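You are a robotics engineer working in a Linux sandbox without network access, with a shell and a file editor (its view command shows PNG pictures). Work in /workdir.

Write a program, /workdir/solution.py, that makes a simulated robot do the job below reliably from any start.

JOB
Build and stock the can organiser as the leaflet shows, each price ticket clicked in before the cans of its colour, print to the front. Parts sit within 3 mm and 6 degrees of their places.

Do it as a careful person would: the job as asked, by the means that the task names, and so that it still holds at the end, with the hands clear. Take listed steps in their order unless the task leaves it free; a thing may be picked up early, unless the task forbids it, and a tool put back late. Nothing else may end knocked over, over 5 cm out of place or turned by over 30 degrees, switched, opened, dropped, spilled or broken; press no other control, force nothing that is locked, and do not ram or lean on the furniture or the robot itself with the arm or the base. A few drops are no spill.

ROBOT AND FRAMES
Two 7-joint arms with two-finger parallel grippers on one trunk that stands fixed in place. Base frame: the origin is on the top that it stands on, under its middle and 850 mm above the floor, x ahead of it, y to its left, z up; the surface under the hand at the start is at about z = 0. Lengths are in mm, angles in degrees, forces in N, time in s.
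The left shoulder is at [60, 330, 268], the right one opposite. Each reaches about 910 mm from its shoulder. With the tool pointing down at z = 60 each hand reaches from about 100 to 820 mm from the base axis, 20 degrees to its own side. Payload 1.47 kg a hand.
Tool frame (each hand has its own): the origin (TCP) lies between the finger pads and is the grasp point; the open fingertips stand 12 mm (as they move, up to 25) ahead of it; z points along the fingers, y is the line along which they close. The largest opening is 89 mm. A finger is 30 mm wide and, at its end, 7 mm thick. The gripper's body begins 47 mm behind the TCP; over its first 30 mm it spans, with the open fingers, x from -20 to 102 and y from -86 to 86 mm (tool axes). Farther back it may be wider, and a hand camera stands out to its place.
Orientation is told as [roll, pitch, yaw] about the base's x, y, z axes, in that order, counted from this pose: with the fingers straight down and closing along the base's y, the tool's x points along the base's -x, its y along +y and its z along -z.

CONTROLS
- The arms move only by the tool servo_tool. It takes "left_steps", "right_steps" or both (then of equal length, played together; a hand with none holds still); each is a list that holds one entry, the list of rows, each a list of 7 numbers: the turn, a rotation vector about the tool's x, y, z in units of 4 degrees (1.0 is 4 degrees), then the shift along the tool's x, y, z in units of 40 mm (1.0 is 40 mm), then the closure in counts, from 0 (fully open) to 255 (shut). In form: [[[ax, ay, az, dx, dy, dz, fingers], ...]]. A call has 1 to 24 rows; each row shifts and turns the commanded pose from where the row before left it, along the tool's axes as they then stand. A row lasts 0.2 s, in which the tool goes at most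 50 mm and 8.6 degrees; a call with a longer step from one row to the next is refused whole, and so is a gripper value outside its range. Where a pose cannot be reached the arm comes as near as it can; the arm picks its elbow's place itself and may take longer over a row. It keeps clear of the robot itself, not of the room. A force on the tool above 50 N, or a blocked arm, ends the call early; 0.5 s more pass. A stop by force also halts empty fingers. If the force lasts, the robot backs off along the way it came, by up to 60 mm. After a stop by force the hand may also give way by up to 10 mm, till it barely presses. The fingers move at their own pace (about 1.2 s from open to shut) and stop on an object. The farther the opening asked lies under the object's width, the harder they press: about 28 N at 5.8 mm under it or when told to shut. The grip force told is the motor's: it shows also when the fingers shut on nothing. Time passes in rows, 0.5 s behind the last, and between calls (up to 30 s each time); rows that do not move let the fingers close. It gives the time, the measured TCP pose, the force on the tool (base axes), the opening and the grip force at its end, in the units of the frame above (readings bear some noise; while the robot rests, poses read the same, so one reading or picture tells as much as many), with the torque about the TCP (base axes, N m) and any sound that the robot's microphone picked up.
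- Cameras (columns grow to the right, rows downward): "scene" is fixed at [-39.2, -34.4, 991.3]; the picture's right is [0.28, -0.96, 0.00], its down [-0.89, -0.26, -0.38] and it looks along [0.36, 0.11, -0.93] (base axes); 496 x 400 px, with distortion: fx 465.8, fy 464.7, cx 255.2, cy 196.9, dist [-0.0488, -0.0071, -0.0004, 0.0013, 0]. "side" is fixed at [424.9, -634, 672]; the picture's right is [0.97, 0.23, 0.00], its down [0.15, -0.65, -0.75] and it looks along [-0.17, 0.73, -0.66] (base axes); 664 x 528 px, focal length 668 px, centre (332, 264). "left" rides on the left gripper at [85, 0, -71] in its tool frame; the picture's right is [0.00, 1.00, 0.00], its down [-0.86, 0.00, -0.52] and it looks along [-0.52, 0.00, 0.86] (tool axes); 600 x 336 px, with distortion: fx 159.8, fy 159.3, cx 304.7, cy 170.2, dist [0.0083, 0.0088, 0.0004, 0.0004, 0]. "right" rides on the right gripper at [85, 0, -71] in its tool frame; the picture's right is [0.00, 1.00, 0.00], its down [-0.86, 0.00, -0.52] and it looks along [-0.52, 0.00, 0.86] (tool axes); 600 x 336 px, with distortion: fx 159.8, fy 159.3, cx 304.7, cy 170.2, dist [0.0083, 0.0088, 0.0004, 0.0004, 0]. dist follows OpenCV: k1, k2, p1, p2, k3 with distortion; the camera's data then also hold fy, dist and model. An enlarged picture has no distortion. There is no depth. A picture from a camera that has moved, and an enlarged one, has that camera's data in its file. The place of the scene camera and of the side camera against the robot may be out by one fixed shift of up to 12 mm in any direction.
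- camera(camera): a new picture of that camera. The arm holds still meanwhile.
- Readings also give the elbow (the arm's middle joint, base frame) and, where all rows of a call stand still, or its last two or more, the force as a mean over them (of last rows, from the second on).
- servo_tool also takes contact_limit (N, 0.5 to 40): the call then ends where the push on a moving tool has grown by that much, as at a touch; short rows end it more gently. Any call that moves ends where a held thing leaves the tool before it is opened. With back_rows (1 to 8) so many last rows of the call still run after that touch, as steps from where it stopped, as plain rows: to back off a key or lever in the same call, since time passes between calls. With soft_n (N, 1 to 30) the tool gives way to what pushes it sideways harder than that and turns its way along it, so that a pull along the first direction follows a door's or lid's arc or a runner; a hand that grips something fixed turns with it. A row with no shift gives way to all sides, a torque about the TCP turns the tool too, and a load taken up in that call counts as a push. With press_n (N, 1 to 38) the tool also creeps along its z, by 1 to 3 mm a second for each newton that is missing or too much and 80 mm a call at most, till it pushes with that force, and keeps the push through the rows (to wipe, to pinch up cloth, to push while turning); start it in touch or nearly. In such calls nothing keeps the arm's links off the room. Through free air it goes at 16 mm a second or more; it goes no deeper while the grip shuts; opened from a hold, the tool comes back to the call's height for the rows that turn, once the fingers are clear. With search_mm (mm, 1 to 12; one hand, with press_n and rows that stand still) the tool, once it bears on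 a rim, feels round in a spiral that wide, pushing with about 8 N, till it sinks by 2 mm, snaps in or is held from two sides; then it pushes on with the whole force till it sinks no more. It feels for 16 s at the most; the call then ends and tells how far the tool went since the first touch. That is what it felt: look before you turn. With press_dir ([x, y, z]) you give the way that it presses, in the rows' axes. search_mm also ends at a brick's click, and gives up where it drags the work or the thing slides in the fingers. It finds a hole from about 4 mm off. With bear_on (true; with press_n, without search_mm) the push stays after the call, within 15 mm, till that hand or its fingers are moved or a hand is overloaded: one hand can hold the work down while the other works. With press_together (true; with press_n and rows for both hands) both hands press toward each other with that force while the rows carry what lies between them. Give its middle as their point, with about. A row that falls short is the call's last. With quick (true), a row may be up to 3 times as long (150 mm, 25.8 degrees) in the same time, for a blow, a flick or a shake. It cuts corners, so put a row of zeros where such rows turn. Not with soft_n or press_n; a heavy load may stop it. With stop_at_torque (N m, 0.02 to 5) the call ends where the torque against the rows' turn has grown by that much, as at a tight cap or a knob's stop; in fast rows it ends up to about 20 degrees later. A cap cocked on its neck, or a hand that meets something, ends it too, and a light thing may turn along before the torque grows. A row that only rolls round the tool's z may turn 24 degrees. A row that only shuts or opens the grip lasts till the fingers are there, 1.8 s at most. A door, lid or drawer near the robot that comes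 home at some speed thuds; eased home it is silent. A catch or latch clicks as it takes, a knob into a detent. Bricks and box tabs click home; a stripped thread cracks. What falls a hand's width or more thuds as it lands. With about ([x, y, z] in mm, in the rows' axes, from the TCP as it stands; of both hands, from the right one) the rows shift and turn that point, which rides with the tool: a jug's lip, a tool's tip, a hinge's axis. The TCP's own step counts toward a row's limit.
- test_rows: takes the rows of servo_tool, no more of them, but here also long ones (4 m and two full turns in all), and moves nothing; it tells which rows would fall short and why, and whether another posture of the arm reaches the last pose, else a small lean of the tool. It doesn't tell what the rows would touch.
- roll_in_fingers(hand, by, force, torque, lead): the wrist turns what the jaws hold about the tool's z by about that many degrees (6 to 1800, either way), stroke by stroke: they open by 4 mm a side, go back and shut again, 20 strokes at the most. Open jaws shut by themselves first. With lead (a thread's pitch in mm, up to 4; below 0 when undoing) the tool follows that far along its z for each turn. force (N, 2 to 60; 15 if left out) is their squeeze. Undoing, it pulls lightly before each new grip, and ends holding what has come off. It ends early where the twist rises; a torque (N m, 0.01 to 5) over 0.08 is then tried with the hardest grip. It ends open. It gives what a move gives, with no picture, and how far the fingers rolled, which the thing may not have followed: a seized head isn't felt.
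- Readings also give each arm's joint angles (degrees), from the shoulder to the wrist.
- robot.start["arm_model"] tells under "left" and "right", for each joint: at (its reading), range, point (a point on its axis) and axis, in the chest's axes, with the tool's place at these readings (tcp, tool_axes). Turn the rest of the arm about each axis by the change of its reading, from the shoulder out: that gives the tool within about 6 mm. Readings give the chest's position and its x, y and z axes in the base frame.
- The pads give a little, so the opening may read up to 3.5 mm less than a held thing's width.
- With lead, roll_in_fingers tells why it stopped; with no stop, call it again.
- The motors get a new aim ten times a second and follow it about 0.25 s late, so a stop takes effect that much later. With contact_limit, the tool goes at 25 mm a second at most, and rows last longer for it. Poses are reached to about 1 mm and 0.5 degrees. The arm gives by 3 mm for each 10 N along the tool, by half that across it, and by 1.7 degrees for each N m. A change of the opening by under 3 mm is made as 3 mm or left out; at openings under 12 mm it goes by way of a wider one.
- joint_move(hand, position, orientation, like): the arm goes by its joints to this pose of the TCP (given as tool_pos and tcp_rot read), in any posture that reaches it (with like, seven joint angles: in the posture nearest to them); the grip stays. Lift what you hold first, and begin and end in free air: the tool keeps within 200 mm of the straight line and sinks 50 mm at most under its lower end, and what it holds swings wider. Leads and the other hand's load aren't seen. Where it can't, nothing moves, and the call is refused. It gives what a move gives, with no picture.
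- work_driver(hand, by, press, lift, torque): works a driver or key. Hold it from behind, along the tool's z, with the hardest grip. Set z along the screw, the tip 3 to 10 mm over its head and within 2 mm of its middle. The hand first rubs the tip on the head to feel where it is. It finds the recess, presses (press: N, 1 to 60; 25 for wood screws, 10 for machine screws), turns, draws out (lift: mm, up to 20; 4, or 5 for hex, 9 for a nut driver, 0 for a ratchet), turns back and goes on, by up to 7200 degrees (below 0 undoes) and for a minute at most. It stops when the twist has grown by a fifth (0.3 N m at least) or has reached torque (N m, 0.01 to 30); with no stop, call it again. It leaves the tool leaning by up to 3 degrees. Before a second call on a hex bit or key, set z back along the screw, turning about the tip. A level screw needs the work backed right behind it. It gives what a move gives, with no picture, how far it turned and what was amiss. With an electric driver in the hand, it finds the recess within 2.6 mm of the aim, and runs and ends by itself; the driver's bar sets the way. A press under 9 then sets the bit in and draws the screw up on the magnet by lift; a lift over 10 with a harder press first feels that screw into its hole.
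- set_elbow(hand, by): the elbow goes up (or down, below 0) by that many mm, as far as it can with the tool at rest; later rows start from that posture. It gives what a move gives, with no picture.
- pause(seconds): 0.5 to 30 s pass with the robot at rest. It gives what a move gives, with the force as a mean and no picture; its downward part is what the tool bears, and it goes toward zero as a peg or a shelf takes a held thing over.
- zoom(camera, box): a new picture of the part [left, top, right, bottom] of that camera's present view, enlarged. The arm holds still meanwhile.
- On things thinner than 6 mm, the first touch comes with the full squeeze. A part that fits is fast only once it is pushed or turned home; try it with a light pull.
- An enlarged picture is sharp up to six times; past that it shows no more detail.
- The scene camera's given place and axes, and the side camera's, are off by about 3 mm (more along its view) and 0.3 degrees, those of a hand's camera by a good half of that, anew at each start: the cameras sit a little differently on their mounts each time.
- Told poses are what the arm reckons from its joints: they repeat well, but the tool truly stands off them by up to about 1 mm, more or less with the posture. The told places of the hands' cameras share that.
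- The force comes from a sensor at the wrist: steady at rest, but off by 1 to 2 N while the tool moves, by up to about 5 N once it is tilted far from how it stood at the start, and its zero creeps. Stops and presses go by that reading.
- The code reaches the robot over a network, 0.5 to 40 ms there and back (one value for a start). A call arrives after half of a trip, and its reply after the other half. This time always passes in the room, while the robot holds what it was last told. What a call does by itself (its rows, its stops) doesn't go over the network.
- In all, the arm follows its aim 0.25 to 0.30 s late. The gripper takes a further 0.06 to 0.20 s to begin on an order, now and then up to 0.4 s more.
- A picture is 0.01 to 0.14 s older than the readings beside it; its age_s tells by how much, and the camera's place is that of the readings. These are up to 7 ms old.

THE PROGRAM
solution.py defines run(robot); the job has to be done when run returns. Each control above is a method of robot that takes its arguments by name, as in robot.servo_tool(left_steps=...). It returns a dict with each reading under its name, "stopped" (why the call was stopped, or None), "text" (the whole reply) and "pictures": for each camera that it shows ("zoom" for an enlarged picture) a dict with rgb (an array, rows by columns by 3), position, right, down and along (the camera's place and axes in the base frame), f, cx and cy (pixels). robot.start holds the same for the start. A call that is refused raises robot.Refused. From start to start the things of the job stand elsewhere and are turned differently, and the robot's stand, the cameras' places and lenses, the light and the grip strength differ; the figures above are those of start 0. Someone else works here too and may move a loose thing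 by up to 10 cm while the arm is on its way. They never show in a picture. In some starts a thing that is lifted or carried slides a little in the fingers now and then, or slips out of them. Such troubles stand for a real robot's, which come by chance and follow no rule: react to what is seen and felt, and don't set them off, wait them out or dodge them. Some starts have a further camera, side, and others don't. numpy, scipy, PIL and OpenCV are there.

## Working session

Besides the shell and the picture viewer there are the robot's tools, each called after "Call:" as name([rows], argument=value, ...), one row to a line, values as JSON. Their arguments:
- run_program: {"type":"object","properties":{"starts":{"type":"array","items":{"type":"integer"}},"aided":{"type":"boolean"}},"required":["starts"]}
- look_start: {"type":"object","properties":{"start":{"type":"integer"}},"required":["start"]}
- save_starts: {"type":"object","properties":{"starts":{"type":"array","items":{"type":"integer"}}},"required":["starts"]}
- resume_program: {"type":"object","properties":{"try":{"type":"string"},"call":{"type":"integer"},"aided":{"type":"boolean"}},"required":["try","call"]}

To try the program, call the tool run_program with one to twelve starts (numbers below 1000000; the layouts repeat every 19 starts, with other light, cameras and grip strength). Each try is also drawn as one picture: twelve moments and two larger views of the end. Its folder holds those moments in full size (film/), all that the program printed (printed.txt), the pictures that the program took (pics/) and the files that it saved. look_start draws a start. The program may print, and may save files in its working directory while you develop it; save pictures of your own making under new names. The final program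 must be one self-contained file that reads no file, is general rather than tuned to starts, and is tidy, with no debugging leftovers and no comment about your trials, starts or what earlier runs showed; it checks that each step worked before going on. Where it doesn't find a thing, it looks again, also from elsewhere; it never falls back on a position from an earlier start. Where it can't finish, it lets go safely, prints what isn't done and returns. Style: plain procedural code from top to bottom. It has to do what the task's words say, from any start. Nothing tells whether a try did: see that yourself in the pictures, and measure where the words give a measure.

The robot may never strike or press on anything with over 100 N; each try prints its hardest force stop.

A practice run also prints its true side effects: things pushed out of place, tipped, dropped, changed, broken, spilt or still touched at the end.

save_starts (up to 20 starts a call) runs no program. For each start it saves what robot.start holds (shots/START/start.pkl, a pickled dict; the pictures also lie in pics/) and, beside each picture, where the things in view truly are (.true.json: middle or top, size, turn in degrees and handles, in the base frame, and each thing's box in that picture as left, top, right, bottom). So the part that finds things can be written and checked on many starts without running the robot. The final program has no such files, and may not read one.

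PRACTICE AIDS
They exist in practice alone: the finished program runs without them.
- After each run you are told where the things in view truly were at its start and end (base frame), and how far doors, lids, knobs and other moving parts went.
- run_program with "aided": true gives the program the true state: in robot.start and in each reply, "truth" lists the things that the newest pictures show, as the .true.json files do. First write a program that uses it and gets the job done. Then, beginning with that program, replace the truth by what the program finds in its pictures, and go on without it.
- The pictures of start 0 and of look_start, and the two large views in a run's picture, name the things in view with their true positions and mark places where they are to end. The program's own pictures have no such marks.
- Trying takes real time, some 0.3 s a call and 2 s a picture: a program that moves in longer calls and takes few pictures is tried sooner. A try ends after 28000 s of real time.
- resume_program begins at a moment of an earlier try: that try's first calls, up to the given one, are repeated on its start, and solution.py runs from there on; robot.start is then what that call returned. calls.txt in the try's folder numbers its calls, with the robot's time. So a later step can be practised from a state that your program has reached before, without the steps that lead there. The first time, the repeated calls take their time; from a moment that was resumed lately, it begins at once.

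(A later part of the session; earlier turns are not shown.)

```bash
cd /workdir && ls && wc -l src/*.py && cat build.sh && cat src/a_model.py
```

```text
build.sh
dev
mont.py
pics
runs
shots
solution.py
src
src_bak_024
src_bak_028
src_bak_029
src_bak_031
src_bak_033
start0
v
zm.py
   395 src/a_model.py
   526 src/b_plan.py
   127 src/c_move.py
   474 src/d_see.py
   720 src/e_job.py
    47 src/z_dev.py
  2289 total
#!/bin/bash
# build.sh [final]
cd /workdir
if [ "$1" = final ]; then cat src/[a-e]_*.py | grep -v '# DEV$' > solution.py
else cat src/[a-e]_*.py src/z_dev.py > solution.py; fi
python3 -c "import ast;ast.parse(open('solution.py').read())" && wc -l solution.py
"""Build and stock the can organiser.

The hand cameras find the rack, the base, the cans and the tickets by fitting their outlines. Then the
leaflet's steps are done in order: each part is measured, gripped, carried, put in by feel and checked.
Parts that slip out are looked for and picked up again; parts that lean or stand aside are righted.

Lengths are in mm and angles in degrees. A pose is a 4 x 4 matrix in the robot's base frame.
A part's own frame lies in the middle of its body's lower face, x along its width and z up.
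"""
from functools import lru_cache
from itertools import islice, product
from types import SimpleNamespace

import cv2
import numpy as np
from scipy.ndimage import gaussian_filter
from scipy.optimize import least_squares
from scipy.spatial.distance import cdist
from scipy.spatial.transform import Rotation

HANDS = ("left", "right")
PLATES = ("tall stop", "low stop", "divider")

# Width, thickness and height of each body, the cut at its top corners, and where its tabs are.
SIZES = {"tall stop": (52, 4, 75), "low stop": (52, 4, 40), "divider": (140, 4, 55),
         "ticket": (47.8, 7.4, 30), "can": (53, 53, 111)}
CORNER_CUTS = {"tall stop": 8, "low stop": 8, "divider": 15, "ticket": 1}
TABS = {"tall stop": (0,), "low stop": (0,), "divider": (-40, 40), "ticket": (0,), "can": ()}
TAB_WIDTH, TAB_DEPTH = 24, 10
SLOT_SIZE = (24.6, 4.6)
# A ticket's label: corners. A can's rim: radii. Its pull tab: size and middle.
LABEL = np.array([(-20.1, -3.7, 2.8), (-20.1, -3.7, 23.4), (20.1, -3.7, 23.4), (20.1, -3.7, 2.8)])
RIM_RADII = (21, 21.4, 21.8, 22.2, 22.6)
PULL_TAB = ((13.4, 24), (0, -6.2, 108.7))
# Weights on red, green and blue that make a thing of each colour stand out from grey.
TINTS = {"red": (1, -0.5, -0.5), "green": (-0.7, 1, -0.3), "blue": (-0.8, 0, 0.8),
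         "orange": (0.7, 0, -0.7), "white": (0.33, 0.33, 0.33), "black": (-0.33, -0.33, -0.33)}

# The organiser's base: x runs from its front edge to the back, y to the left.
BASE_SIZE = (190, 226, 18)
LANES = {"black": 66, "orange": 0, "blue": -66}
TOLERANCE = 3
# The leaflet's steps in order: kind of part, colour, and x, y and yaw of its place on the base.
LEAFLET = (
    [("tall stop", "red", 62, y, -90) for y in (0, -66, 66)]
    + [("low stop", "green", -54, y, -90) for y in (-66, 0, 66)]
    + [("divider", "white", 8, y, 0) for y in (-99, -33, 33, 99)]
    + [("can", colour, 31.5, LANES[colour], 0) for colour in ("orange", "blue", "black")]
    + [("can", colour, -23.6, LANES[colour], 0) for colour in ("orange", "blue", "black")]
    + [("ticket", colour, -80, LANES[colour], -90) for colour in ("blue", "orange", "black")])

# The rack that the plates come in, and the tray with the cans and tickets.
CARRIER_TOP = 16
CARRIER_SIZE = (266, 226, CARRIER_TOP)
TRAY_FROM_RACK = (-10, -514, 0)
RACK_SLOTS = ([("tall stop", "red", -58, y, -90) for y in (-72, 0, 72)]
              + [("low stop", "green", -103, y, -90) for y in (-72, 0, 72)]
              + [("divider", "white", 47, y, 0) for y in (-84, -28, 28, 84)])
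TICKET_PITCH = 72

# Furniture and goods to keep clear of, as two corners of a box, counted from the rack's middle.
KEEP_OUT = [
    ((-148, 183, 0), (400, 253, 1000)),      # side frame of the shelf
    ((-198, 173, 0), (-143, 273, 180)),      # packets that hang on it
    ((-800, 305, 0), (400, 400, 1000)),      # curtain
    ((322, -1200, 0), (420, 253, 1000)),     # back rail and wall
    ((-5, -1200, 0), (330, -665, 280)),      # bottles
    ((-125, -1200, 0), (0, -720, 135)),      # other cans
    ((147, -505, 0), (330, 0, 60)),          # the leaning leaflet, in steps
    ((175, -505, 0), (330, 0, 130)),
    ((210, -505, 0), (330, 0, 200)),
    ((245, -505, 0), (330, 0, 275))]
# Room to leave to the furniture and to the idle arm: as wanted, and at the least.
MARGINS = ((15, 22), (3, 18))

# The arms: shoulder, step from each joint to the next, joint ranges, and capsules round the links
# of the left arm (link, two ends in that link's frame, radius). The right arm is its mirror image.
SHOULDERS = {"left": (60, 330, 268), "right": (60, -330, 268)}
JOINT_STEPS = [(0, 0, 0), (0, 0, 0), (0, 0, 293), (52.5, 0, 0), (-77.5, 0, 342.5), (0, 0, 0),
               (-76, 0, 97)]
TOOL_LENGTH = 149.9
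JOINT_LOW = np.array([-170, -110, -150, 15, -130, -60, -171])
JOINT_HIGH = np.array([170, 110, 150, 176, 130, 150, 171])
# A posture in which the arm is at ease, and how far each joint may be from it where the hands meet.
EASY_JOINTS = np.array([35, -5, -15, 110, 0, 70, 0])
EASY_SPAN = np.array([75, 45, 80, 48, 100, 52, 160])
LINK_CAPSULES = [
    (0, (0, 0, -100), (0, 0, 0), 50), (0, (0, 10, 0), (0, -50, 0), 50),
    (1, (0, -85, 0), (0, -85, 90), 52), (1, (0, -85, 100), (0, 0, 130), 50),
    (1, (0, 0, 130), (0, 0, 200), 48),
    (2, (0, 0, -93), (52, 0, 0), 48), (2, (52, 0, 0), (52, 30, 0), 48),
    (3, (0, 75, 0), (-67, 70, 57), 48), (3, (-77, 70, 67), (-77, 0, 77), 46),
    (3, (-77, 0, 77), (-77, 0, 177), 46),
    (4, (0, 0, -165), (0, 55, -75), 40), (4, (0, 55, -75), (0, 70, 0), 34),
    (5, (0, 40, 0), (0, -10, 0), 40), (5, (0, 0, 0), (-76, 0, 5), 42),
    (5, (-76, 0, -5), (-76, 0, 95), 42)]

# The grippers.
FULL_GAP, GAP_PER_COUNT, SHUT = 88.7, 0.348, 255
FINGER_WIDTH = 30
# How far a held part may have slid down in the fingers.
SAG = 20


# ---------------------------------------------------------------------------------------------
# Poses

def shift(x=0.0, y=0.0, z=0.0):
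    pose = np.eye(4)
    pose[:3, 3] = x, y, z
    return pose


def turn(axis, degrees):
    pose = np.eye(4)
    pose[:3, :3] = Rotation.from_euler(axis, degrees, degrees=True).as_matrix()
    return pose


def upright(x, y, z, yaw=0.0):
    return shift(x, y, z) @ turn("z", yaw)


def nudge(values):
    """The pose for a shift (three numbers) and a rotation vector in degrees (three more)."""
    pose = shift(*values[:3])
    pose[:3, :3] = Rotation.from_rotvec(np.radians(values[3:6])).as_matrix()
    return pose


def inverse(pose):
    return np.linalg.inv(pose)


def transform(pose, points):
    """Points carried by a pose, or by each of a stack of poses."""
    rotation = np.swapaxes(pose[..., :3, :3], -1, -2)
    return np.asarray(points, float) @ rotation + pose[..., None, :3, 3]


def yaw_of(pose):
    return np.degrees(np.arctan2(pose[..., 1, 0], pose[..., 0, 0]))


def wrapped(degrees):
    return (np.asarray(degrees) + 180) % 360 - 180


def unit(vectors):
    return vectors / np.linalg.norm(vectors, axis=-1, keepdims=True)


def tilt_of(pose):
    return np.degrees(np.arccos(np.clip(pose[2, 2], -1, 1)))


def levelled(pose):
    return upright(*pose[:3, 3], yaw_of(pose))


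def apart(a, b):
    """Distance and angle between two poses."""
    angle = Rotation.from_matrix(a[:3, :3].T @ b[:3, :3]).magnitude()
    return np.linalg.norm(a[:3, 3] - b[:3, 3]), np.degrees(angle)


DOWN = turn("y", 180)


# ---------------------------------------------------------------------------------------------
# Kinematics

def link_frames(hand, joints):
    """Poses of the seven links and the tool, for each row of joint angles."""
    angles = np.radians(np.atleast_2d(joints))
    frame, frames = shift(*SHOULDERS[hand]), []
    for i, step in enumerate(JOINT_STEPS):
        a, b = (2, 0) if i % 2 else (0, 1) if hand == "right" else (1, 0)
        link = np.tile(shift(*step), (len(angles), 1, 1))
        link[:, a, a] = link[:, b, b] = np.cos(angles[:, i])
        link[:, b, a] = np.sin(angles[:, i])
        link[:, a, b] = -link[:, b, a]
        frame = frame @ link
        frames.append(frame)
    frames.append(frame @ shift(z=TOOL_LENGTH) @ np.diag([-1, -1, 1, 1]))
    return np.stack(frames, 1)


def follow(hand, joints, goals, rounds):
    """Bring each posture to its goal pose by least joint motion, as the servo does.

    Returns the joint angles, whether the goal was reached, and how far from singular the arm is.
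    """
    joints = np.array(joints, float)
    lever, side = 300.0, 1 if hand == "right" else -1
    for _ in range(rounds + 1):
        frames = link_frames(hand, joints)
        tool = frames[:, 7]
        axes = side * frames[:, :7, :3, 2]
        axes[:, 1::2] = frames[:, 1:7:2, :3, 1]
        arms = (tool[:, None, :3, 3] - frames[:, :7, :3, 3]) / lever
        jacobian = np.concatenate([np.cross(axes, arms), axes], 2)
        twist = Rotation.from_matrix(goals[..., :3, :3] @ np.swapaxes(tool[:, :3, :3], 1, 2))
        error = np.c_[(goals[..., :3, 3] - tool[:, :3, 3]) / lever, twist.as_rotvec()]
        square = np.swapaxes(jacobian, 1, 2) @ jacobian
        step = (jacobian @ np.linalg.solve(square + 1e-3 * np.eye(6), error[..., None]))[..., 0]
        joints += np.degrees(step / np.maximum(1, 2 * np.abs(step).max(1, keepdims=True)))
    agility = np.sqrt(np.abs(np.linalg.eigvalsh(square)[:, 0]))
    return joints, np.abs(error).max(1) < 2e-3, agility


def in_range(joints):
    return ((joints > JOINT_LOW) & (joints < JOINT_HIGH)).all(-1)


def solve_arm(hand, seeds, goals):
    """Postures near the seeds that reach the goals, and whether they do so within the joints' ranges."""
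    spins = yaw_of(inverse(link_frames(hand, seeds)[:, 7]) @ goals)
    seeds = seeds + np.outer(spins if hand == "right" else -spins, np.eye(7)[6])
    joints, reached, _ = follow(hand, seeds, goals, 18)
    return wrapped(joints), reached & in_range(wrapped(joints))


def postures(hand, goal, count=28):
    """Joint angles that reach a pose, with the elbow in many different places."""
    rng = np.random.default_rng(0)
    wrist = transform(goal, [(0, 0, -240)])[0] - SHOULDERS[hand]
    heading = np.degrees(np.arctan2(wrist[1], wrist[0])) * (1 if hand == "right" else -1)
    swing = np.linspace(-110, 110, count)
    seeds = np.tile([heading, 0, 0, 115, 0, 70, 0], (count, 1)).astype(float)
    seeds[:, 0] += swing
    seeds[:, 1] += rng.uniform(-50, 40, count)
    seeds[:, 2] -= swing * rng.uniform(0.3, 1.1, count)
    joints, reached = solve_arm(hand, seeds, goal)
    return joints[reached]


# ---------------------------------------------------------------------------------------------
# Clearance: the robot is a set of balls, everything else a set of boxes and upright cylinders

@lru_cache(None)
def ball_row(start, end, radius, spacing):
    count = int(np.ceil(np.linalg.norm(np.subtract(end, start)) / spacing)) + 1
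    return np.c_[np.linspace(start, end, count), np.full(count, radius)]


def link_balls(hand, frames, links=range(6)):
    """Centres and radii of the balls round these links, for each posture."""
    mirror = (1, 1 if hand == "left" else -1, 1)
    rows = [(link, ball_row(start, end, radius, 40))
            for link, start, end, radius in LINK_CAPSULES if link in links]
    centres = [transform(frames[:, link], balls[:, :3] * mirror) for link, balls in rows]
    return np.concatenate(centres, 1), np.concatenate([balls[:, 3] for _, balls in rows])


def fingertip(gap):
    """How far the fingertips stand ahead of the TCP at this opening."""
    return 24.5 - 12.5 * (max(gap - 25, 0) / 64) ** 2


@lru_cache(None)
def tool_balls(gap):
    """Balls round the gripper and its camera, in the tool's frame."""
    tip, half = fingertip(gap), gap / 2
    rows = [ball_row((0, -34, -66), (0, 34, -66), 19, 17),
            ball_row((0, -26, -90), (0, 26, -90), 27, 26),
            ball_row((0, -14, -120), (0, 14, -120), 38, 28),
            ball_row((0, 0, -150), (0, 0, -200), 42, 50),
            ball_row((-42, 0, -93), (-42, 0, -106), 16, 13),
            ball_row((40, 0, -100), (78, 0, -88), 14, 19),
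            ball_row((88, 0, -78), (97, 0, -84), 17, 10)]
    for side in (-1, 1):
        pad, rib = side * (half + 3.3), side * (half + 8.5)
        for z in (tip - 3.3, tip - 13, tip - 24):
            rows.append(ball_row((-12.7, pad, z), (12.7, pad, z), 3.3, 6.5))
        for z in (tip - 11, tip - 22):
            rows.append(ball_row((-5, rib, z), (5, rib, z), 4, 10))
        rows.append(ball_row((0, side * (half + 8), -24), (0, side * (34 + 0.43 * gap), -45), 15, 14))
    return np.concatenate(rows)


def body_balls(gap):
    """Balls round the gripper and its camera, without the fingers."""
    return tool_balls(gap)[tool_balls(gap)[:, 3] > 10]


def profile(kind):
    """The corners round the face of a plate or ticket, with its tabs."""
    half, height, cut = SIZES[kind][0] / 2, SIZES[kind][2], CORNER_CUTS[kind]
    corners = [(half, 0), (half, height - cut), (half - cut, height),
               (cut - half, height), (-half, height - cut), (-half, 0)]
    for tab in TABS[kind]:
        left, right = tab - TAB_WIDTH / 2, tab + TAB_WIDTH / 2
        corners += [(left, 0), (left, -TAB_DEPTH), (right, -TAB_DEPTH), (right, 0)]
    return np.insert(np.array(corners, float), 1, 0, axis=1)


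def load_balls(kind, in_hand):
    """Balls round a held part, in the tool's frame."""
    if kind == "can":
        foot = [(20 * np.cos(angle), 20 * np.sin(angle), 6, 6.5) for angle in np.radians(range(0, 360, 45))]
        balls = np.r_[foot, ball_row((0, 0, 27), (0, 0, 80), 26.5, 27)] - (0, 0, SAG, 0)
    else:
        end, low = SIZES[kind][0] / 2 - 4, 4 - TAB_DEPTH - SAG
        balls = np.r_[ball_row((-end, 0, low), (end, 0, low), 4, 15), np.insert(profile(kind)[:6], 3, 2, axis=1)]
    return np.c_[transform(in_hand, balls[:, :3]), balls[:, 3]]


def block(pose, size, radius=0.0):
    """An obstacle that stands on a pose, with its upright edges rounded by the radius."""
    half = np.array(size, float) / 2
    centre = pose @ shift(z=half[2])
    return SimpleNamespace(inward=inverse(centre), half=half - (radius, radius, 0), radius=radius,
                           middle=centre[:3, 3], extent=np.abs(centre[:3, :3]) @ half)


def box(low, high):
    middle = np.add(low, high) / 2
    return block(shift(middle[0], middle[1], low[2]), np.subtract(high, low))


def part_block(part, spread=0.0):
    width, thickness, height = SIZES[part.kind]
    radius = spread + (width / 2 if part.kind == "can" else 0)
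    return block(part.pose, (width + 2 * spread, thickness + 2 * spread, height), radius)


def stand_blocks():
    """The table top, the camera mast with its foot, and the arms' pedestals with the room kept round them."""
    found = [box((-900, -1500, -100), (1200, 1500, 0)),
             box((-110, -28, 0), (65, 28, 105)), block(shift(), (92, 92, 95), 46),
             block(shift(12, -4, 100) @ turn("y", -15.3), (70, 70, 900), 35)]
    for x, y, _ in SHOULDERS.values():
        found += [block(shift(x, y), (150, 150, 168), 75), block(shift(x, y), (170, 170, 30), 85)]
    return found


def furniture_blocks(cell, margin=0):
    return [box(cell.anchor + low - margin, cell.anchor + high + margin)
            for low, high in KEEP_OUT if cell.anchor is not None]


def obstacles(cell, without=None, spread=0.0):
    """The robot's stand, the furniture and the things of the job, as far as they are known."""
    found = stand_blocks() + furniture_blocks(cell, cell.margins[0])
    if cell.base is not None:
        found.append(block(cell.base @ shift(z=-BASE_SIZE[2]), BASE_SIZE))
    return found + [part_block(part, spread) for part in cell.parts if part is not without]


def carrier_blocks(cell):
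    return [block(shift(*cell.anchor + offset), CARRIER_SIZE) for offset in ((0, 0, 0), TRAY_FROM_RACK)]


def gaps(blocks, centres, radii):
    """For each set of balls, its gap to each of the obstacles, up to 60 mm."""
    found = np.full((len(centres), len(blocks)), 60.0)
    low, high = (centres - radii[:, None]).min((0, 1)), (centres + radii[:, None]).max((0, 1))
    for i, item in enumerate(blocks):
        if (np.abs(np.clip(item.middle, low, high) - item.middle) - item.extent).max() > 60:
            continue
        x, y, z = (np.abs(transform(item.inward, centres.reshape(-1, 3))) - item.half).T
        flat = (np.sqrt(np.maximum(x, 0) ** 2 + np.maximum(y, 0) ** 2)
                + np.minimum(np.maximum(x, y), 0) - item.radius)
        gap = np.sqrt(np.maximum(flat, 0) ** 2 + np.maximum(z, 0) ** 2) + np.minimum(np.maximum(flat, z), 0)
        found[:, i] = np.minimum((gap.reshape(len(centres), -1) - radii).min(1), 60)
    return found


def tool_gaps(blocks, poses, balls):
    return gaps(blocks, transform(poses, balls[:, :3]), balls[:, 3])


def arm_gaps(blocks, hand, joints, idle):
    """For each posture, the arm's gaps to the obstacles, to its own shoulder and to the idle arm."""
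    frames = link_frames(hand, joints)
    centres, radii = link_balls(hand, frames, range(1, 6))
    body = body_balls(50)
    whole = np.concatenate([centres, transform(frames[:, 7], body[:, :3])], 1)
    sizes = np.r_[radii, body[:, 3]]
    other_arm = (cdist(whole.reshape(-1, 3), idle[:, :3]) - idle[:, 3]).min(1).reshape(len(whole), -1)
    shoulder, shoulder_radii = link_balls(hand, frames, (0, 1))
    wrist = len(link_balls(hand, frames[:1], (1, 2, 3))[1]) + 2
    own = np.linalg.norm(whole[:, wrist:, None] - shoulder[:, None], axis=3) - shoulder_radii
    return np.c_[gaps(blocks, centres, radii), (own.min(2) - sizes[wrist:]).min(1) - 10,
                 (other_arm - sizes).min(1)]


def arm_as_balls(cell, hand, joints):
    """An idle arm as balls, with the room that the robot keeps round it."""
    frames = link_frames(hand, joints)
    centres, radii = link_balls(hand, frames)
    balls = body_balls(FULL_GAP)
    centres = np.r_[centres[0], transform(frames[0, 7], balls[:, :3])]
    return np.c_[centres, np.r_[radii, balls[:, 3]] + cell.margins[1]]
```

```bash
cd /workdir && cat src/b_plan.py
```

```text
# ---------------------------------------------------------------------------------------------
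# Planning

def other(hand):
    return "left" if hand == "right" else "right"


def active_first(cell):
    return cell.active, other(cell.active)


def imagine(record, **changes):
    return SimpleNamespace(**{**vars(record), **changes})


def with_moved(cell, part, pose):
    """The cell and a part in it as they would be, were that part at this pose."""
    moved = imagine(part, pose=pose)
    return imagine(cell, parts=[moved if item is part else item for item in cell.parts]), moved


def travel_time(a, b):
    change = np.abs(a - b)
    return (change.max(-1) + 0.15 * change.sum(-1)) / 60


def route(cell, hand, start, goal):
    """Postures to pass on the way to the goal, each reached by a straight joint move, or None."""
    held = cell.held[hand]
    blocks = obstacles(cell, held and held.part, spread=12)
    idle = arm_as_balls(cell, other(hand), joints_of(cell, other(hand)))
    balls = tool_balls(round(float(reading(cell, hand, "finger_gap"))))
    if held:
        balls = np.r_[balls, load_balls(held.part.kind, held.in_hand)]

    def spare(joints):
        tools = link_frames(hand, joints)[:, 7]
        return np.c_[tool_gaps(blocks, tools, balls) - 8, arm_gaps(blocks, hand, joints, idle) - 15]

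    def free(a, b):
        joints = np.linspace(a, b, int(np.abs(a - b).max() / 3) + 3)
        allowed = np.minimum(spare(joints[[0, -1]]).min(0), 0) - 2
        return all((spare(some) > allowed).all() for some in (joints[1::5], joints))

    if free(start, goal):
        return [goal]
    rng = np.random.default_rng(0)
    share = rng.uniform(0, 1, (400, 1))
    stops = start + share * (goal - start) + rng.normal(size=(400, 7)) * rng.uniform(4, 35, (400, 1))
    for end in (start, goal):
        raised = np.array([shift(z=z) for z in (40, 90, 150)]) @ link_frames(hand, end)[0, 7]
        stops = np.r_[stops, follow(hand, [end] * 3, raised, 8)[0]]
    stops = stops[in_range(stops) & (link_frames(hand, stops)[:, 7, 2, 2] < -0.5)]
    stops = stops[spare(stops).min(1) > 8]
    stops = stops[np.argsort(travel_time(start, stops) + travel_time(stops, goal))][:120]
    from_start, to_goal = [], []
    for stop in stops:
        first, second = free(start, stop), free(stop, goal)
        if first and second:
            return [stop, goal]
        from_start += [stop] * first
        to_goal += [stop] * second
    pairs = sorted(((a, b) for a in from_start for b in to_goal), key=lambda pair: travel_time(*pair))
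    return next(([a, b, goal] for a, b in pairs[:120] if free(a, b)), None)


def stances(blocks, hand, idle, pose, offset):
    """Postures this far off a pose from which the servo can go straight to it, with costs."""
    top = joints = postures(hand, shift(*offset) @ pose)
    fine, cost = np.ones(len(top), bool), np.zeros(len(top))
    for rest in np.linspace(offset, 0, int(np.ceil(np.linalg.norm(offset) / 45)) + 1):
        if not fine.any():
            return top[:0], cost[:0]
        joints, reached, agility = follow(hand, joints, shift(*rest) @ pose, 3)
        room = arm_gaps(blocks, hand, joints, idle).min(1)
        fine &= reached & in_range(joints) & (room > 6) & (agility > 0.06)
        margin = np.minimum(joints - JOINT_LOW, JOINT_HIGH - joints).min(1)
        cost = np.maximum(cost, np.maximum(45 - room, 0) ** 2 / 150 + np.maximum(0.2 - agility, 0) * 40
                          + np.maximum(8 - margin, 0) / 4 + np.abs(joints[:, [2, 4]]).sum(1) / 90)
    return top[fine], cost[fine]


def rest_posture(cell, hand):
    """A high posture as far out as there is room, with the bulge of the shoulder turned to the back."""
    blocks = obstacles(cell)
    joints = np.array([(85, -8, heading - 85, 85, 0, 95, -130) for heading in range(-25, 30, 5)], float)
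    frames = link_frames(hand, joints)
    room = np.minimum(gaps(blocks, *link_balls(hand, frames, range(2, 6))),
                      tool_gaps(blocks, frames[:, 7], tool_balls(FULL_GAP))).min(1)
    return joints[np.argmax(np.minimum(room, 50))]


def grasp(kind, spin, lean):
    """The tool's pose in the part's frame, leaning about the line along which the fingers close."""
    if kind == "ticket":
        # By its two ends, and a little to the front, where the dividers leave room.
        hold = upright(0, -4, SIZES[kind][2] + 2, spin + 90)
    else:
        hold = upright(0, 0, SIZES[kind][2] - 14, spin)
    return hold @ turn("y", lean) @ DOWN @ shift(z=-10)


def leans(kind):
    sizes = (7, 10, 14, 20, 30) if kind == "ticket" else (15, 30, 45)
    return [0] + [side * size for size in sizes for side in (1, -1)]


def by_fingertips(pose, lean, gap):
    """The tool's pose when its fingertips just reach a pose: with their foremost corner, if it leans."""
    back = fingertip(gap) + 4 * np.tan(np.radians(abs(lean))) + 0.4
    return pose @ turn("y", lean) @ shift(np.sign(lean) * (FINGER_WIDTH / 2 - 4), 0, -back)


def all_grasps(kind):
    """Every way to hold a plate or ticket, each with a cost: by its faces from any side, or by two edges."""
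    width, thickness, height = SIZES[kind]
    found = [(grasp(kind, spin, lean), abs(lean) / 5 + spin % 180 / 20)
             for lean in leans(kind) for spin in range(0, 360, 90 if "stop" in kind else 180)]
    sides = ([(x, height - 14, 0) for x in {0, *TABS[kind]}] + [(x, 0, 180) for x in TABS[kind]]
             + [(side * (width / 2 - 14), height / 2, side * 90) for side in (1, -1)])
    for (x, z, side), lean, spin, back in product(sides, (0, 25, -25, 45, -45), (0, 180), (10, 21)):
        tool = shift(x, 0, z) @ turn("y", side + lean) @ turn("z", spin) @ DOWN @ shift(z=-back)
        found.append((tool, abs(lean) / 5 + back / 3))
    levels, spins = ([height / 2], (0, 180)) if kind == "divider" else ((3, 15, height - 12), (90, -90))
    depths = (thickness / 2, 10)
    for z, face, spin, lean, depth in product(levels, (90, -90), spins, (0, 15, -15, 35, -35), depths):
        tips = shift(z=z) @ turn("x", face) @ turn("z", spin) @ shift(z=depth)
        found.append((by_fingertips(tips, lean, grip_width(kind, tips)), abs(lean) / depth + 12 - depth / 2))
    palm = tool_balls(FULL_GAP)[tool_balls(FULL_GAP)[:, 2] < -50]
    room = tool_gaps([block(shift(), SIZES[kind])], np.array([tool for tool, _ in found]), palm)[:, 0]
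    return [option for option, free in zip(found, room) if free > 3]


def grip_width(kind, tool):
    """How wide a part is between the fingers, given the tool's pose in its frame."""
    return SIZES[kind][np.argmax(np.abs(tool[:3, 1]))]


def open_gap(width):
    return width + (18 if width < 9 else 11)


def release_gap(width):
    return width + (12 if width < 9 else 6)


def held_part(part, tool):
    return SimpleNamespace(part=part, in_hand=inverse(tool), width=grip_width(part.kind, tool))


def stands(part):
    return tilt_of(part.pose) < 8


def middle_of(part):
    return transform(part.pose, [(0, 0, SIZES[part.kind][2] / 2)])[0]


def laid_flat(part):
    """The pose of a fallen plate or ticket, were it turned about its middle until it lay flat."""
    up, middle = (0, 0, np.copysign(1, part.pose[2, 1])), shift(*middle_of(part))
    slant = Rotation.align_vectors([up], [part.pose[:3, 1]])[0].as_rotvec(degrees=True)
    return middle @ nudge([0, 0, 0, *slant]) @ inverse(middle) @ part.pose


def grasp_frame(part):
    """A part that nearly stands straight, or nearly lies flat, is taken as if it did so exactly."""
    if stands(part):
        return levelled(part.pose)
    return laid_flat(part) if apart(part.pose, laid_flat(part))[1] < 5 else part.pose


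def carry_height(cell, part):
    """How far a part is lifted to pass over everything between its two places."""
    tallest = max(SIZES[item.kind][2] for item in cell.parts
                  if item.kind != "can" or part.kind in ("can", "ticket"))
    return tallest + SAG + 4 + (0 if part.kind == "can" else TAB_DEPTH)


def spins_of(kind):
    return np.arange(0, 360, 3.75 if kind == "can" else 180)


def way_in(tools):
    """The steepest direction from which the open fingers can slide over a part."""
    closing = tools[..., :3, 1]
    return unit((0, 0, 1) - closing * closing[..., 2:])


def room_for(blocks, tools, gap, distances=(0, 12, 30, 60)):
    """The room that the open hand has at these distances on its way in to each of the poses."""
    poses = np.tile(tools, (len(distances), 1, 1, 1))
    poses[..., :3, 3] += np.multiply.outer(distances, way_in(tools))
    return tool_gaps(blocks, poses.reshape(-1, 4, 4), tool_balls(gap)).min(1).reshape(-1, len(tools)).min(0)


def untried(cell, hand, joints):
    """Which of these postures are unlike those that have failed."""
    failed = np.reshape(cell.failed[hand], (-1, 7))
    return (np.abs(joints[:, None] - failed).max(2) > 12).all(1)


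def stances_over(cell, hand, part, tool, room):
    """Postures over a pose of the tool that have not failed before: rows of joint angles and cost."""
    idle = arm_as_balls(cell, other(hand), cell.rest[other(hand)])
    joints, cost = stances(obstacles(cell, part), hand, idle, tool, (0, 0, carry_height(cell, part)))
    return np.c_[joints, cost + max(9 - room, 0) ** 2 / 5][untried(cell, hand, joints)]


def stations(cell, hand, part, tools, gap, wanted=()):
    """Ways to stand over these poses of the tool, one for each spin of a part: spin, posture and cost."""
    spins, room = spins_of(part.kind), room_for(obstacles(cell, part), tools, gap)
    chosen, found = [], []
    for i in np.argsort(-room):
        distinct = all(abs(wrapped(spins[i] - spin)) > 25 for spin in chosen)
        if room[i] > np.clip(room.max() - 1, -1, 1.5) and (distinct or spins[i] % 180 in wanted):
            chosen.append(spins[i])
            found += [(spins[i], *row) for row in stances_over(cell, hand, part, tools[i], room[i])]
    return np.reshape(found, (-1, 9))


def turning_cost(kind, angles):
    """A ticket has to face the front, a can had better, and a plate is the same on both faces."""
    half_round, otherwise = {"ticket": (1e6, 1e6), "can": (10, 20)}.get(kind, (0, 1e6))
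    return np.select([angles % 360 == 0, angles % 180 == 0], [0, half_round], otherwise)


def new_plan(part, hand, tool, posture, cost, path=None):
    return SimpleNamespace(part=part, hand=hand, grasp=tool, posture=posture, cost=cost, path=path, stopover=None)


def plan_transfer(cell, part, seat, deeper=0):
    """Choose the hand, the grasp and the posture for taking a part that is to go to a pose, or None."""
    best = None
    for lean in leans(part.kind):
        grasps = shift(z=-deeper) @ np.array([grasp(part.kind, spin, lean) for spin in spins_of(part.kind)])
        width = grip_width(part.kind, grasps[0])
        for hand in active_first(cell):
            effort = abs(lean) / 5 + (hand != cell.active) * 3
            if best and best.cost < effort + 9:
                continue
            puts = stations(cell, hand, part, seat @ grasps, release_gap(width))
            if not len(puts):
                continue
            picks = stations(cell, hand, part, grasp_frame(part) @ grasps, open_gap(width), puts[:, 0] % 180)
            if not len(picks):
                continue
            cost = (effort + turning_cost(part.kind, picks[:, None, 0] - puts[:, 0])
                    + (picks[:, 8] + travel_time(joints_of(cell, hand), picks[:, 1:8]))[:, None]
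                    + puts[:, 8] + travel_time(picks[:, None, 1:8], puts[:, 1:8]))
            i, j = np.unravel_index(np.argmin(cost), cost.shape)
            if cost[i, j] < (best.cost if best else 1e3):
                tool = shift(z=-deeper) @ grasp(part.kind, picks[i, 0], lean)
                best = new_plan(part, hand, tool, picks[i, 1:8], cost[i, j])
                best.lean, best.put, best.spin = lean, puts[j, 1:8], picks[i, 0] - puts[j, 0]  # DEV
    return best


def plan_delivery(cell, hand, held, seat):
    """The spin that a held part will have at a pose, the posture over it and the cost, or None."""
    kind = held.part.kind
    tools = np.array([seat @ turn("z", spin) @ inverse(held.in_hand) for spin in spins_of(kind)])
    if tilt_of(tools[0] @ DOWN) > 50:
        return None
    puts = stations(cell, hand, held.part, tools, release_gap(held.width), wanted=[0])
    cost = puts[:, 8] + turning_cost(kind, puts[:, 0]) + travel_time(joints_of(cell, hand), puts[:, 1:8])
    if not len(puts) or cost.min() > 1e3:
        return None
    best = puts[np.argmin(cost)]
    return SimpleNamespace(spin=best[0], posture=best[1:8], cost=cost.min())


def in_reach(cell, part, seat):
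    """Whether any hand could put a part into a seat, once it held it from the top."""
    return any(plan_delivery(cell, hand, held_part(part, grasp(part.kind, spin, lean)), seat)
               for lean in leans(part.kind) for hand in HANDS for spin in (0, 180))


def hands_clear(kind, giving, taking):
    """Whether one hand can take a part by one grasp while the other holds it by another."""
    def gap(a, b):
        return (cdist(transform(giving, a[:, :3]), transform(taking, b[:, :3])) - a[:, 3:] - b[:, 3]).min()

    fingers = tool_balls(release_gap(grip_width(kind, giving))), tool_balls(open_gap(grip_width(kind, taking)))
    return gap(*fingers) > 4 and gap(body_balls(FULL_GAP), body_balls(50)) > 29


@lru_cache(None)
def relay_grasps(kind):
    """The grasps from the top, and the grasps from which a part can be passed on to one of those."""
    tops = [shift(x) @ grasp(kind, spin, lean) for x, spin, lean in product(TABS[kind], (0, 180), (0, 25, -25))]
    return tops, [tool for tool, _ in all_grasps(kind) if any(hands_clear(kind, tool, top) for top in tops)]


def hand_overs(kind, tool):
    """How often a part that is held by this grasp has to change hands before it is held from the top."""
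    if tilt_of(tool @ DOWN) < 50:
        return 0
    for count, grasps in enumerate(relay_grasps(kind), 1):
        if any(hands_clear(kind, tool, taking) for taking in grasps):
            return count
    return np.inf


def plan_pick_up(cell, part, seat):
    """Choose the hand, the grasp and the posture for picking up a plate or ticket however it lies, or None."""
    if part.kind == "can" or not in_reach(cell, part, seat):
        return None
    blocks, pose = obstacles(cell, part), grasp_frame(part)
    lowest = transform(pose, profile(part.kind))[:, 2].min() - abs(pose[2, 1]) * SIZES[part.kind][1] / 2
    floor = block(shift(*pose[:2, 3], min(lowest, CARRIER_TOP) - 50), (400, 400, 50))
    options = []
    for tool, cost in all_grasps(part.kind):
        tilt, gap = tilt_of(pose @ tool @ DOWN), open_gap(grip_width(part.kind, tool))
        if tilt < 62 and room_for(blocks + [floor], (pose @ tool)[None], gap)[0] > 0.5:
            room = room_for(blocks, (pose @ tool)[None], gap, (6, 18, 36, 60))[0]
            options.append((20 + cost + tilt / 8 + 10 * hand_overs(part.kind, tool), tool, room))
    best = None
    for (effort, tool, room), hand in product(sorted(options, key=lambda option: option[0]), HANDS):
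        if effort + 3 > (best.cost if best else 1e3):
            break
        if hand_overs(part.kind, tool) == 0 and not plan_delivery(cell, hand, held_part(part, tool), seat):
            effort += 12
        for row in stances_over(cell, hand, part, pose @ tool, room):
            if not best or effort + row[7] < best.cost:
                best = new_plan(part, hand, tool, row[:7], effort + row[7])
                best.lean = "fallen", tilt_of(pose @ tool @ DOWN), hand_overs(part.kind, tool), grip_width(part.kind, tool), room, len(options)  # DEV
    return best


def drag_paths(cell, part):
    """Some ways along which a fallen part can slide, shortest first, each as a list of shifts."""
    balls = np.insert(edge_points(profile(part.kind), part.colour, 6)[:, :3], 3, 2, axis=1)
    on_table = transform(part.pose, balls[:, :3])[:, 2].max() < CARRIER_TOP
    blocks = obstacles(cell, part)[1:] + carrier_blocks(cell) * int(on_table)
    # It is kept away from the edges of the top, behind the robot and beyond the rack.
    x, y, _ = middle_of(part)
    spots = [spot for spot in product(range(-300, 301, 12), repeat=2)
             if spot[0] >= min(-40 - x, 0) and spot[1] <= max(cell.anchor[1] + 75 - y, 0)]
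    room = tool_gaps(blocks, np.array([shift(*spot) for spot in spots]) @ part.pose, balls)
    allowed = np.minimum(room[spots.index((0, 0))] - 1, 3)
    free = {spot for spot, gap in zip(spots, room) if (gap > allowed).all()} - {(0, 0)}
    paths = [[(0, 0)]]
    for path in paths:
        for step in sorted(product((-12, 0, 12), repeat=2), key=np.linalg.norm):
            spot = tuple(np.add(path[-1], step))
            if spot in free:
                free.remove(spot)
                paths.append(path + [spot])
    paths = [path for path in paths[:560] if len(path) > 2]
    return paths[::len(paths) // 60 + 1]


def plan_press(cell, part, path):
    """Choose the hand, its pose and the posture for drawing a fallen part along a path, or None."""
    width, thickness, height = SIZES[part.kind]
    points = list(product((0, 12 - width / 2, width / 2 - 12), (0,), (height / 2, 8, height - 8)))
    points = transform(part.pose, points) + (0, 0, thickness / 2)
    # A part that lies aslant is pressed where it is highest.
    options = sorted(product(points, range(0, 360, 30), (0, 20, -20, 40, -40, 55, -55)),
                     key=lambda at: np.linalg.norm(at[0] - middle_of(part)) / 8 - at[0][2] + abs(at[2]) / 5)
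    blocks, moves = obstacles(cell, part), np.array([shift(*spot) for spot in path])
    for (point, yaw, lean), hand in product(options, active_first(cell)):
        tool = by_fingertips(upright(*point, yaw) @ DOWN, lean, 0)
        room = room_for(blocks, moves @ tool, 0, (3, 30, 60)).min()
        rows = stances_over(cell, hand, part, tool, room) if room > 1 else ()
        idle = arm_as_balls(cell, other(hand), cell.rest[other(hand)])
        for row in sorted(rows, key=lambda row: row[7])[:4]:
            joints, reached, _ = follow(hand, [row[:7]] * len(moves), moves @ tool, 12)
            if (reached & in_range(joints)).all() and arm_gaps(blocks, hand, joints, idle).min() > 6:
                return new_plan(part, hand, inverse(grasp_frame(part)) @ tool, row[:7], row[7], path)
    return None


def plan_drag(cell, part, seat):
    """Plan to draw a fallen plate or ticket toward the nearest place where it can be picked up, or None."""
    paths = drag_paths(cell, part) if part.kind != "can" and in_reach(cell, part, seat) else []

    def can_be_picked_up(path):
        middle = middle_of(part) + (*path[-1], 0)
        on_carrier = gaps(carrier_blocks(cell), middle[None, None] * (1, 1, 0), np.zeros(1)).min() <= 0
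        drop = middle[2] - CARRIER_TOP * on_carrier - SIZES[part.kind][1] / 2
        return plan_pick_up(*with_moved(cell, part, shift(*path[-1], -drop) @ laid_flat(part)), seat)

    for path in islice(filter(can_be_picked_up, paths), 6):
        plan = plan_press(cell, part, path[:12])
        log(cell, "  drag path", path, plan and (plan.hand, tilt_of(grasp_frame(part) @ plan.grasp @ DOWN)))  # DEV
        if plan:
            plan.lean = "drag"  # DEV
            return plan
    return None


def strain(joints):
    return np.abs((joints - EASY_JOINTS) / EASY_SPAN).max(1)


def plan_meeting(cell, part, grasps):
    """Where in the air both hands can hold a part by these grasps: its pose, and the postures to start from."""
    left, right = grasps["left"], grasps["right"]
    across = unit(right[:3, 2] - left[:3, 2])
    ahead = unit(np.cross(left[:3, 2] + 0.01 * left[:3, 0], across))
    middle = shift(*(left[:3, 3] + right[:3, 3]) / 2)
    middle[:3, :3] = np.transpose([ahead, across, np.cross(ahead, across)])
    rng = np.random.default_rng(0)
    draws = rng.uniform((300, -130, 270, -45, -65, -50), (450, 130, 430, 45, 65, 50), (1200, 6))
    poses = np.array([nudge(draw) for draw in draws]) @ inverse(middle)
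    blocks, strains = obstacles(cell, part), np.zeros(len(poses))
    for hand in HANDS:
        tools = poses @ grasps[hand]
        joints, reached = solve_arm(hand, np.tile(EASY_JOINTS, (len(poses), 1)), tools @ shift(z=-35))
        free = tool_gaps(blocks, tools, tool_balls(FULL_GAP)).min(1) > 25
        strains = np.maximum(strains, np.where(reached & free, strain(joints), np.inf))
    for pose in poses[np.argsort(strains)[:min(15, np.sum(strains < 1.3))]]:
        idle, starts = arm_as_balls(cell, other(cell.active), cell.rest[other(cell.active)]), {}
        for hand in active_first(cell):
            tool = pose @ grasps[hand]
            joints, cost = stances(blocks, hand, idle, tool, -70 * tool[:3, 2])
            usable = (strain(joints) < 1) & untried(cell, hand, joints)
            if not usable.any():
                break
            starts[hand] = joints[usable][np.argmin(cost[usable])]
            idle = arm_as_balls(cell, hand, follow(hand, [starts[hand]], tool, 6)[0][0])
        if len(starts) == 2:
            log(cell, "  meeting", strains.min(), pose, starts["left"], starts["right"])  # DEV
            return pose, starts
    log(cell, "  no meeting", strains.min())  # DEV
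    return None


def plan_hand_over(cell, seat):
    """The grasp with which the other hand is to take over the held part, and where they meet, or None."""
    held, taker = cell.held[cell.active], other(cell.active)
    kind, giving, options = held.part.kind, inverse(held.in_hand), []
    for taking, cost in all_grasps(kind) if kind != "can" else ():
        if hands_clear(kind, giving, taking):
            delivery = plan_delivery(cell, taker, held_part(held.part, taking), seat)
            cost += delivery.cost if delivery else 60 + 20 * abs(hand_overs(kind, taking) - 1)
            options.append((cost, taking))
    log(cell, "  hand-over options", len(options), sorted(option[0] for option in options)[:3])  # DEV
    for _, taking in sorted(options, key=lambda option: option[0])[:20]:
        meeting = plan_meeting(cell, held.part, {cell.active: giving, taker: taking})
        if meeting:
            return SimpleNamespace(grasp=taking, pose=meeting[0], postures=meeting[1])
    return None


def seat_pose(base, step):
    _, _, x, y, yaw = LEAFLET[step]
    return base @ upright(x, y, 0, yaw)


def spare_parts(cell, step):
    """The loose parts that would do for a step: those that lie about, then the farthest first."""
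    def order(part):
        distance = apart(part.pose, cell.base)[0]
        return stands(part) and distance > 120, -distance

    parts = [part for part in cell.parts if part.step is None and (part.kind, part.colour) == LEAFLET[step][:2]]
    return sorted(parts, key=order)


def free_slots(cell, part):
    """The places in the rack or on the tray where such a part has stood, and none stands now."""
    others = [item.pose for item in cell.parts if item is not part]
    return [slot for kind, slot in cell.vacated
            if kind == part.kind and all(apart(slot, pose)[0] > 35 for pose in others)]


def stopovers(cell, part, seat):
    """The free slots from which a part could be taken to its seat."""
    for slot, spin in product(free_slots(cell, part), (0, 180) if part.kind == "ticket" else (0,)):
        if plan_transfer(*with_moved(cell, part, slot @ turn("z", spin)), seat):
            yield slot @ turn("z", spin)


def plan_stopover(cell, part, seat):
    """Plan to bring a part to a slot from which it can be taken to its seat, or None."""
    for slot in stopovers(cell, part, seat):
        plan = plan_transfer(cell, part, slot)
        if plan:
            plan.stopover = slot
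            return plan
    return None


def plan_step(cell, step):
    """Plan the next move for a step, with as much room to the furniture as can be had, or None."""
    seat = seat_pose(cell.base, step)
    for ranks in ((0, 1), (2,)):
        for margins, rank, part in product(MARGINS, ranks, spare_parts(cell, step)):
            cell.margins = margins
            planners = ((plan_transfer, plan_stopover, plan_pick_up) if stands(part) else
                        (plan_pick_up, plan_drag) if part.misses < 2 else (plan_drag, plan_pick_up))
            plan = rank < len(planners) and planners[rank](cell, part, seat)
            if plan:
                return plan
    return None


def hardest_step(cell, base, limit):
    """The cost of the hardest outer part that is still to come, were the base at this pose."""
    worst = 0
    for step in reversed(range(len(LEAFLET))):
        kind, _, _, y, _ = LEAFLET[step]
        spare = [part for part in spare_parts(cell, step) if stands(part)][-1:]
        if spare and kind != "can" and abs(y) >= 66 and worst < limit:
            built = [SimpleNamespace(kind=LEAFLET[i][0], pose=seat_pose(base, i)) for i in range(step)]
            plan = plan_transfer(imagine(cell, base=base, parts=built + spare), spare[0], seat_pose(base, step))
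            worst = max(worst, plan.cost if plan else np.inf)
    return worst


def best_slide(cell):
    """How far ahead the base has to be slid so that the hands can reach all of its places."""
    best, lowest = 0, np.inf
    for distance in (0, 25, -25, 45, -45, 70, 100, 130):
        if lowest < 22 or abs(distance) > 45 and lowest < np.inf:
            break
        cost = hardest_step(cell, shift(distance) @ cell.base, lowest - 4)
        if cost < lowest - 4:
            best, lowest = distance, cost
        log(cell, "   slide", distance, cost)  # DEV
    return best
```

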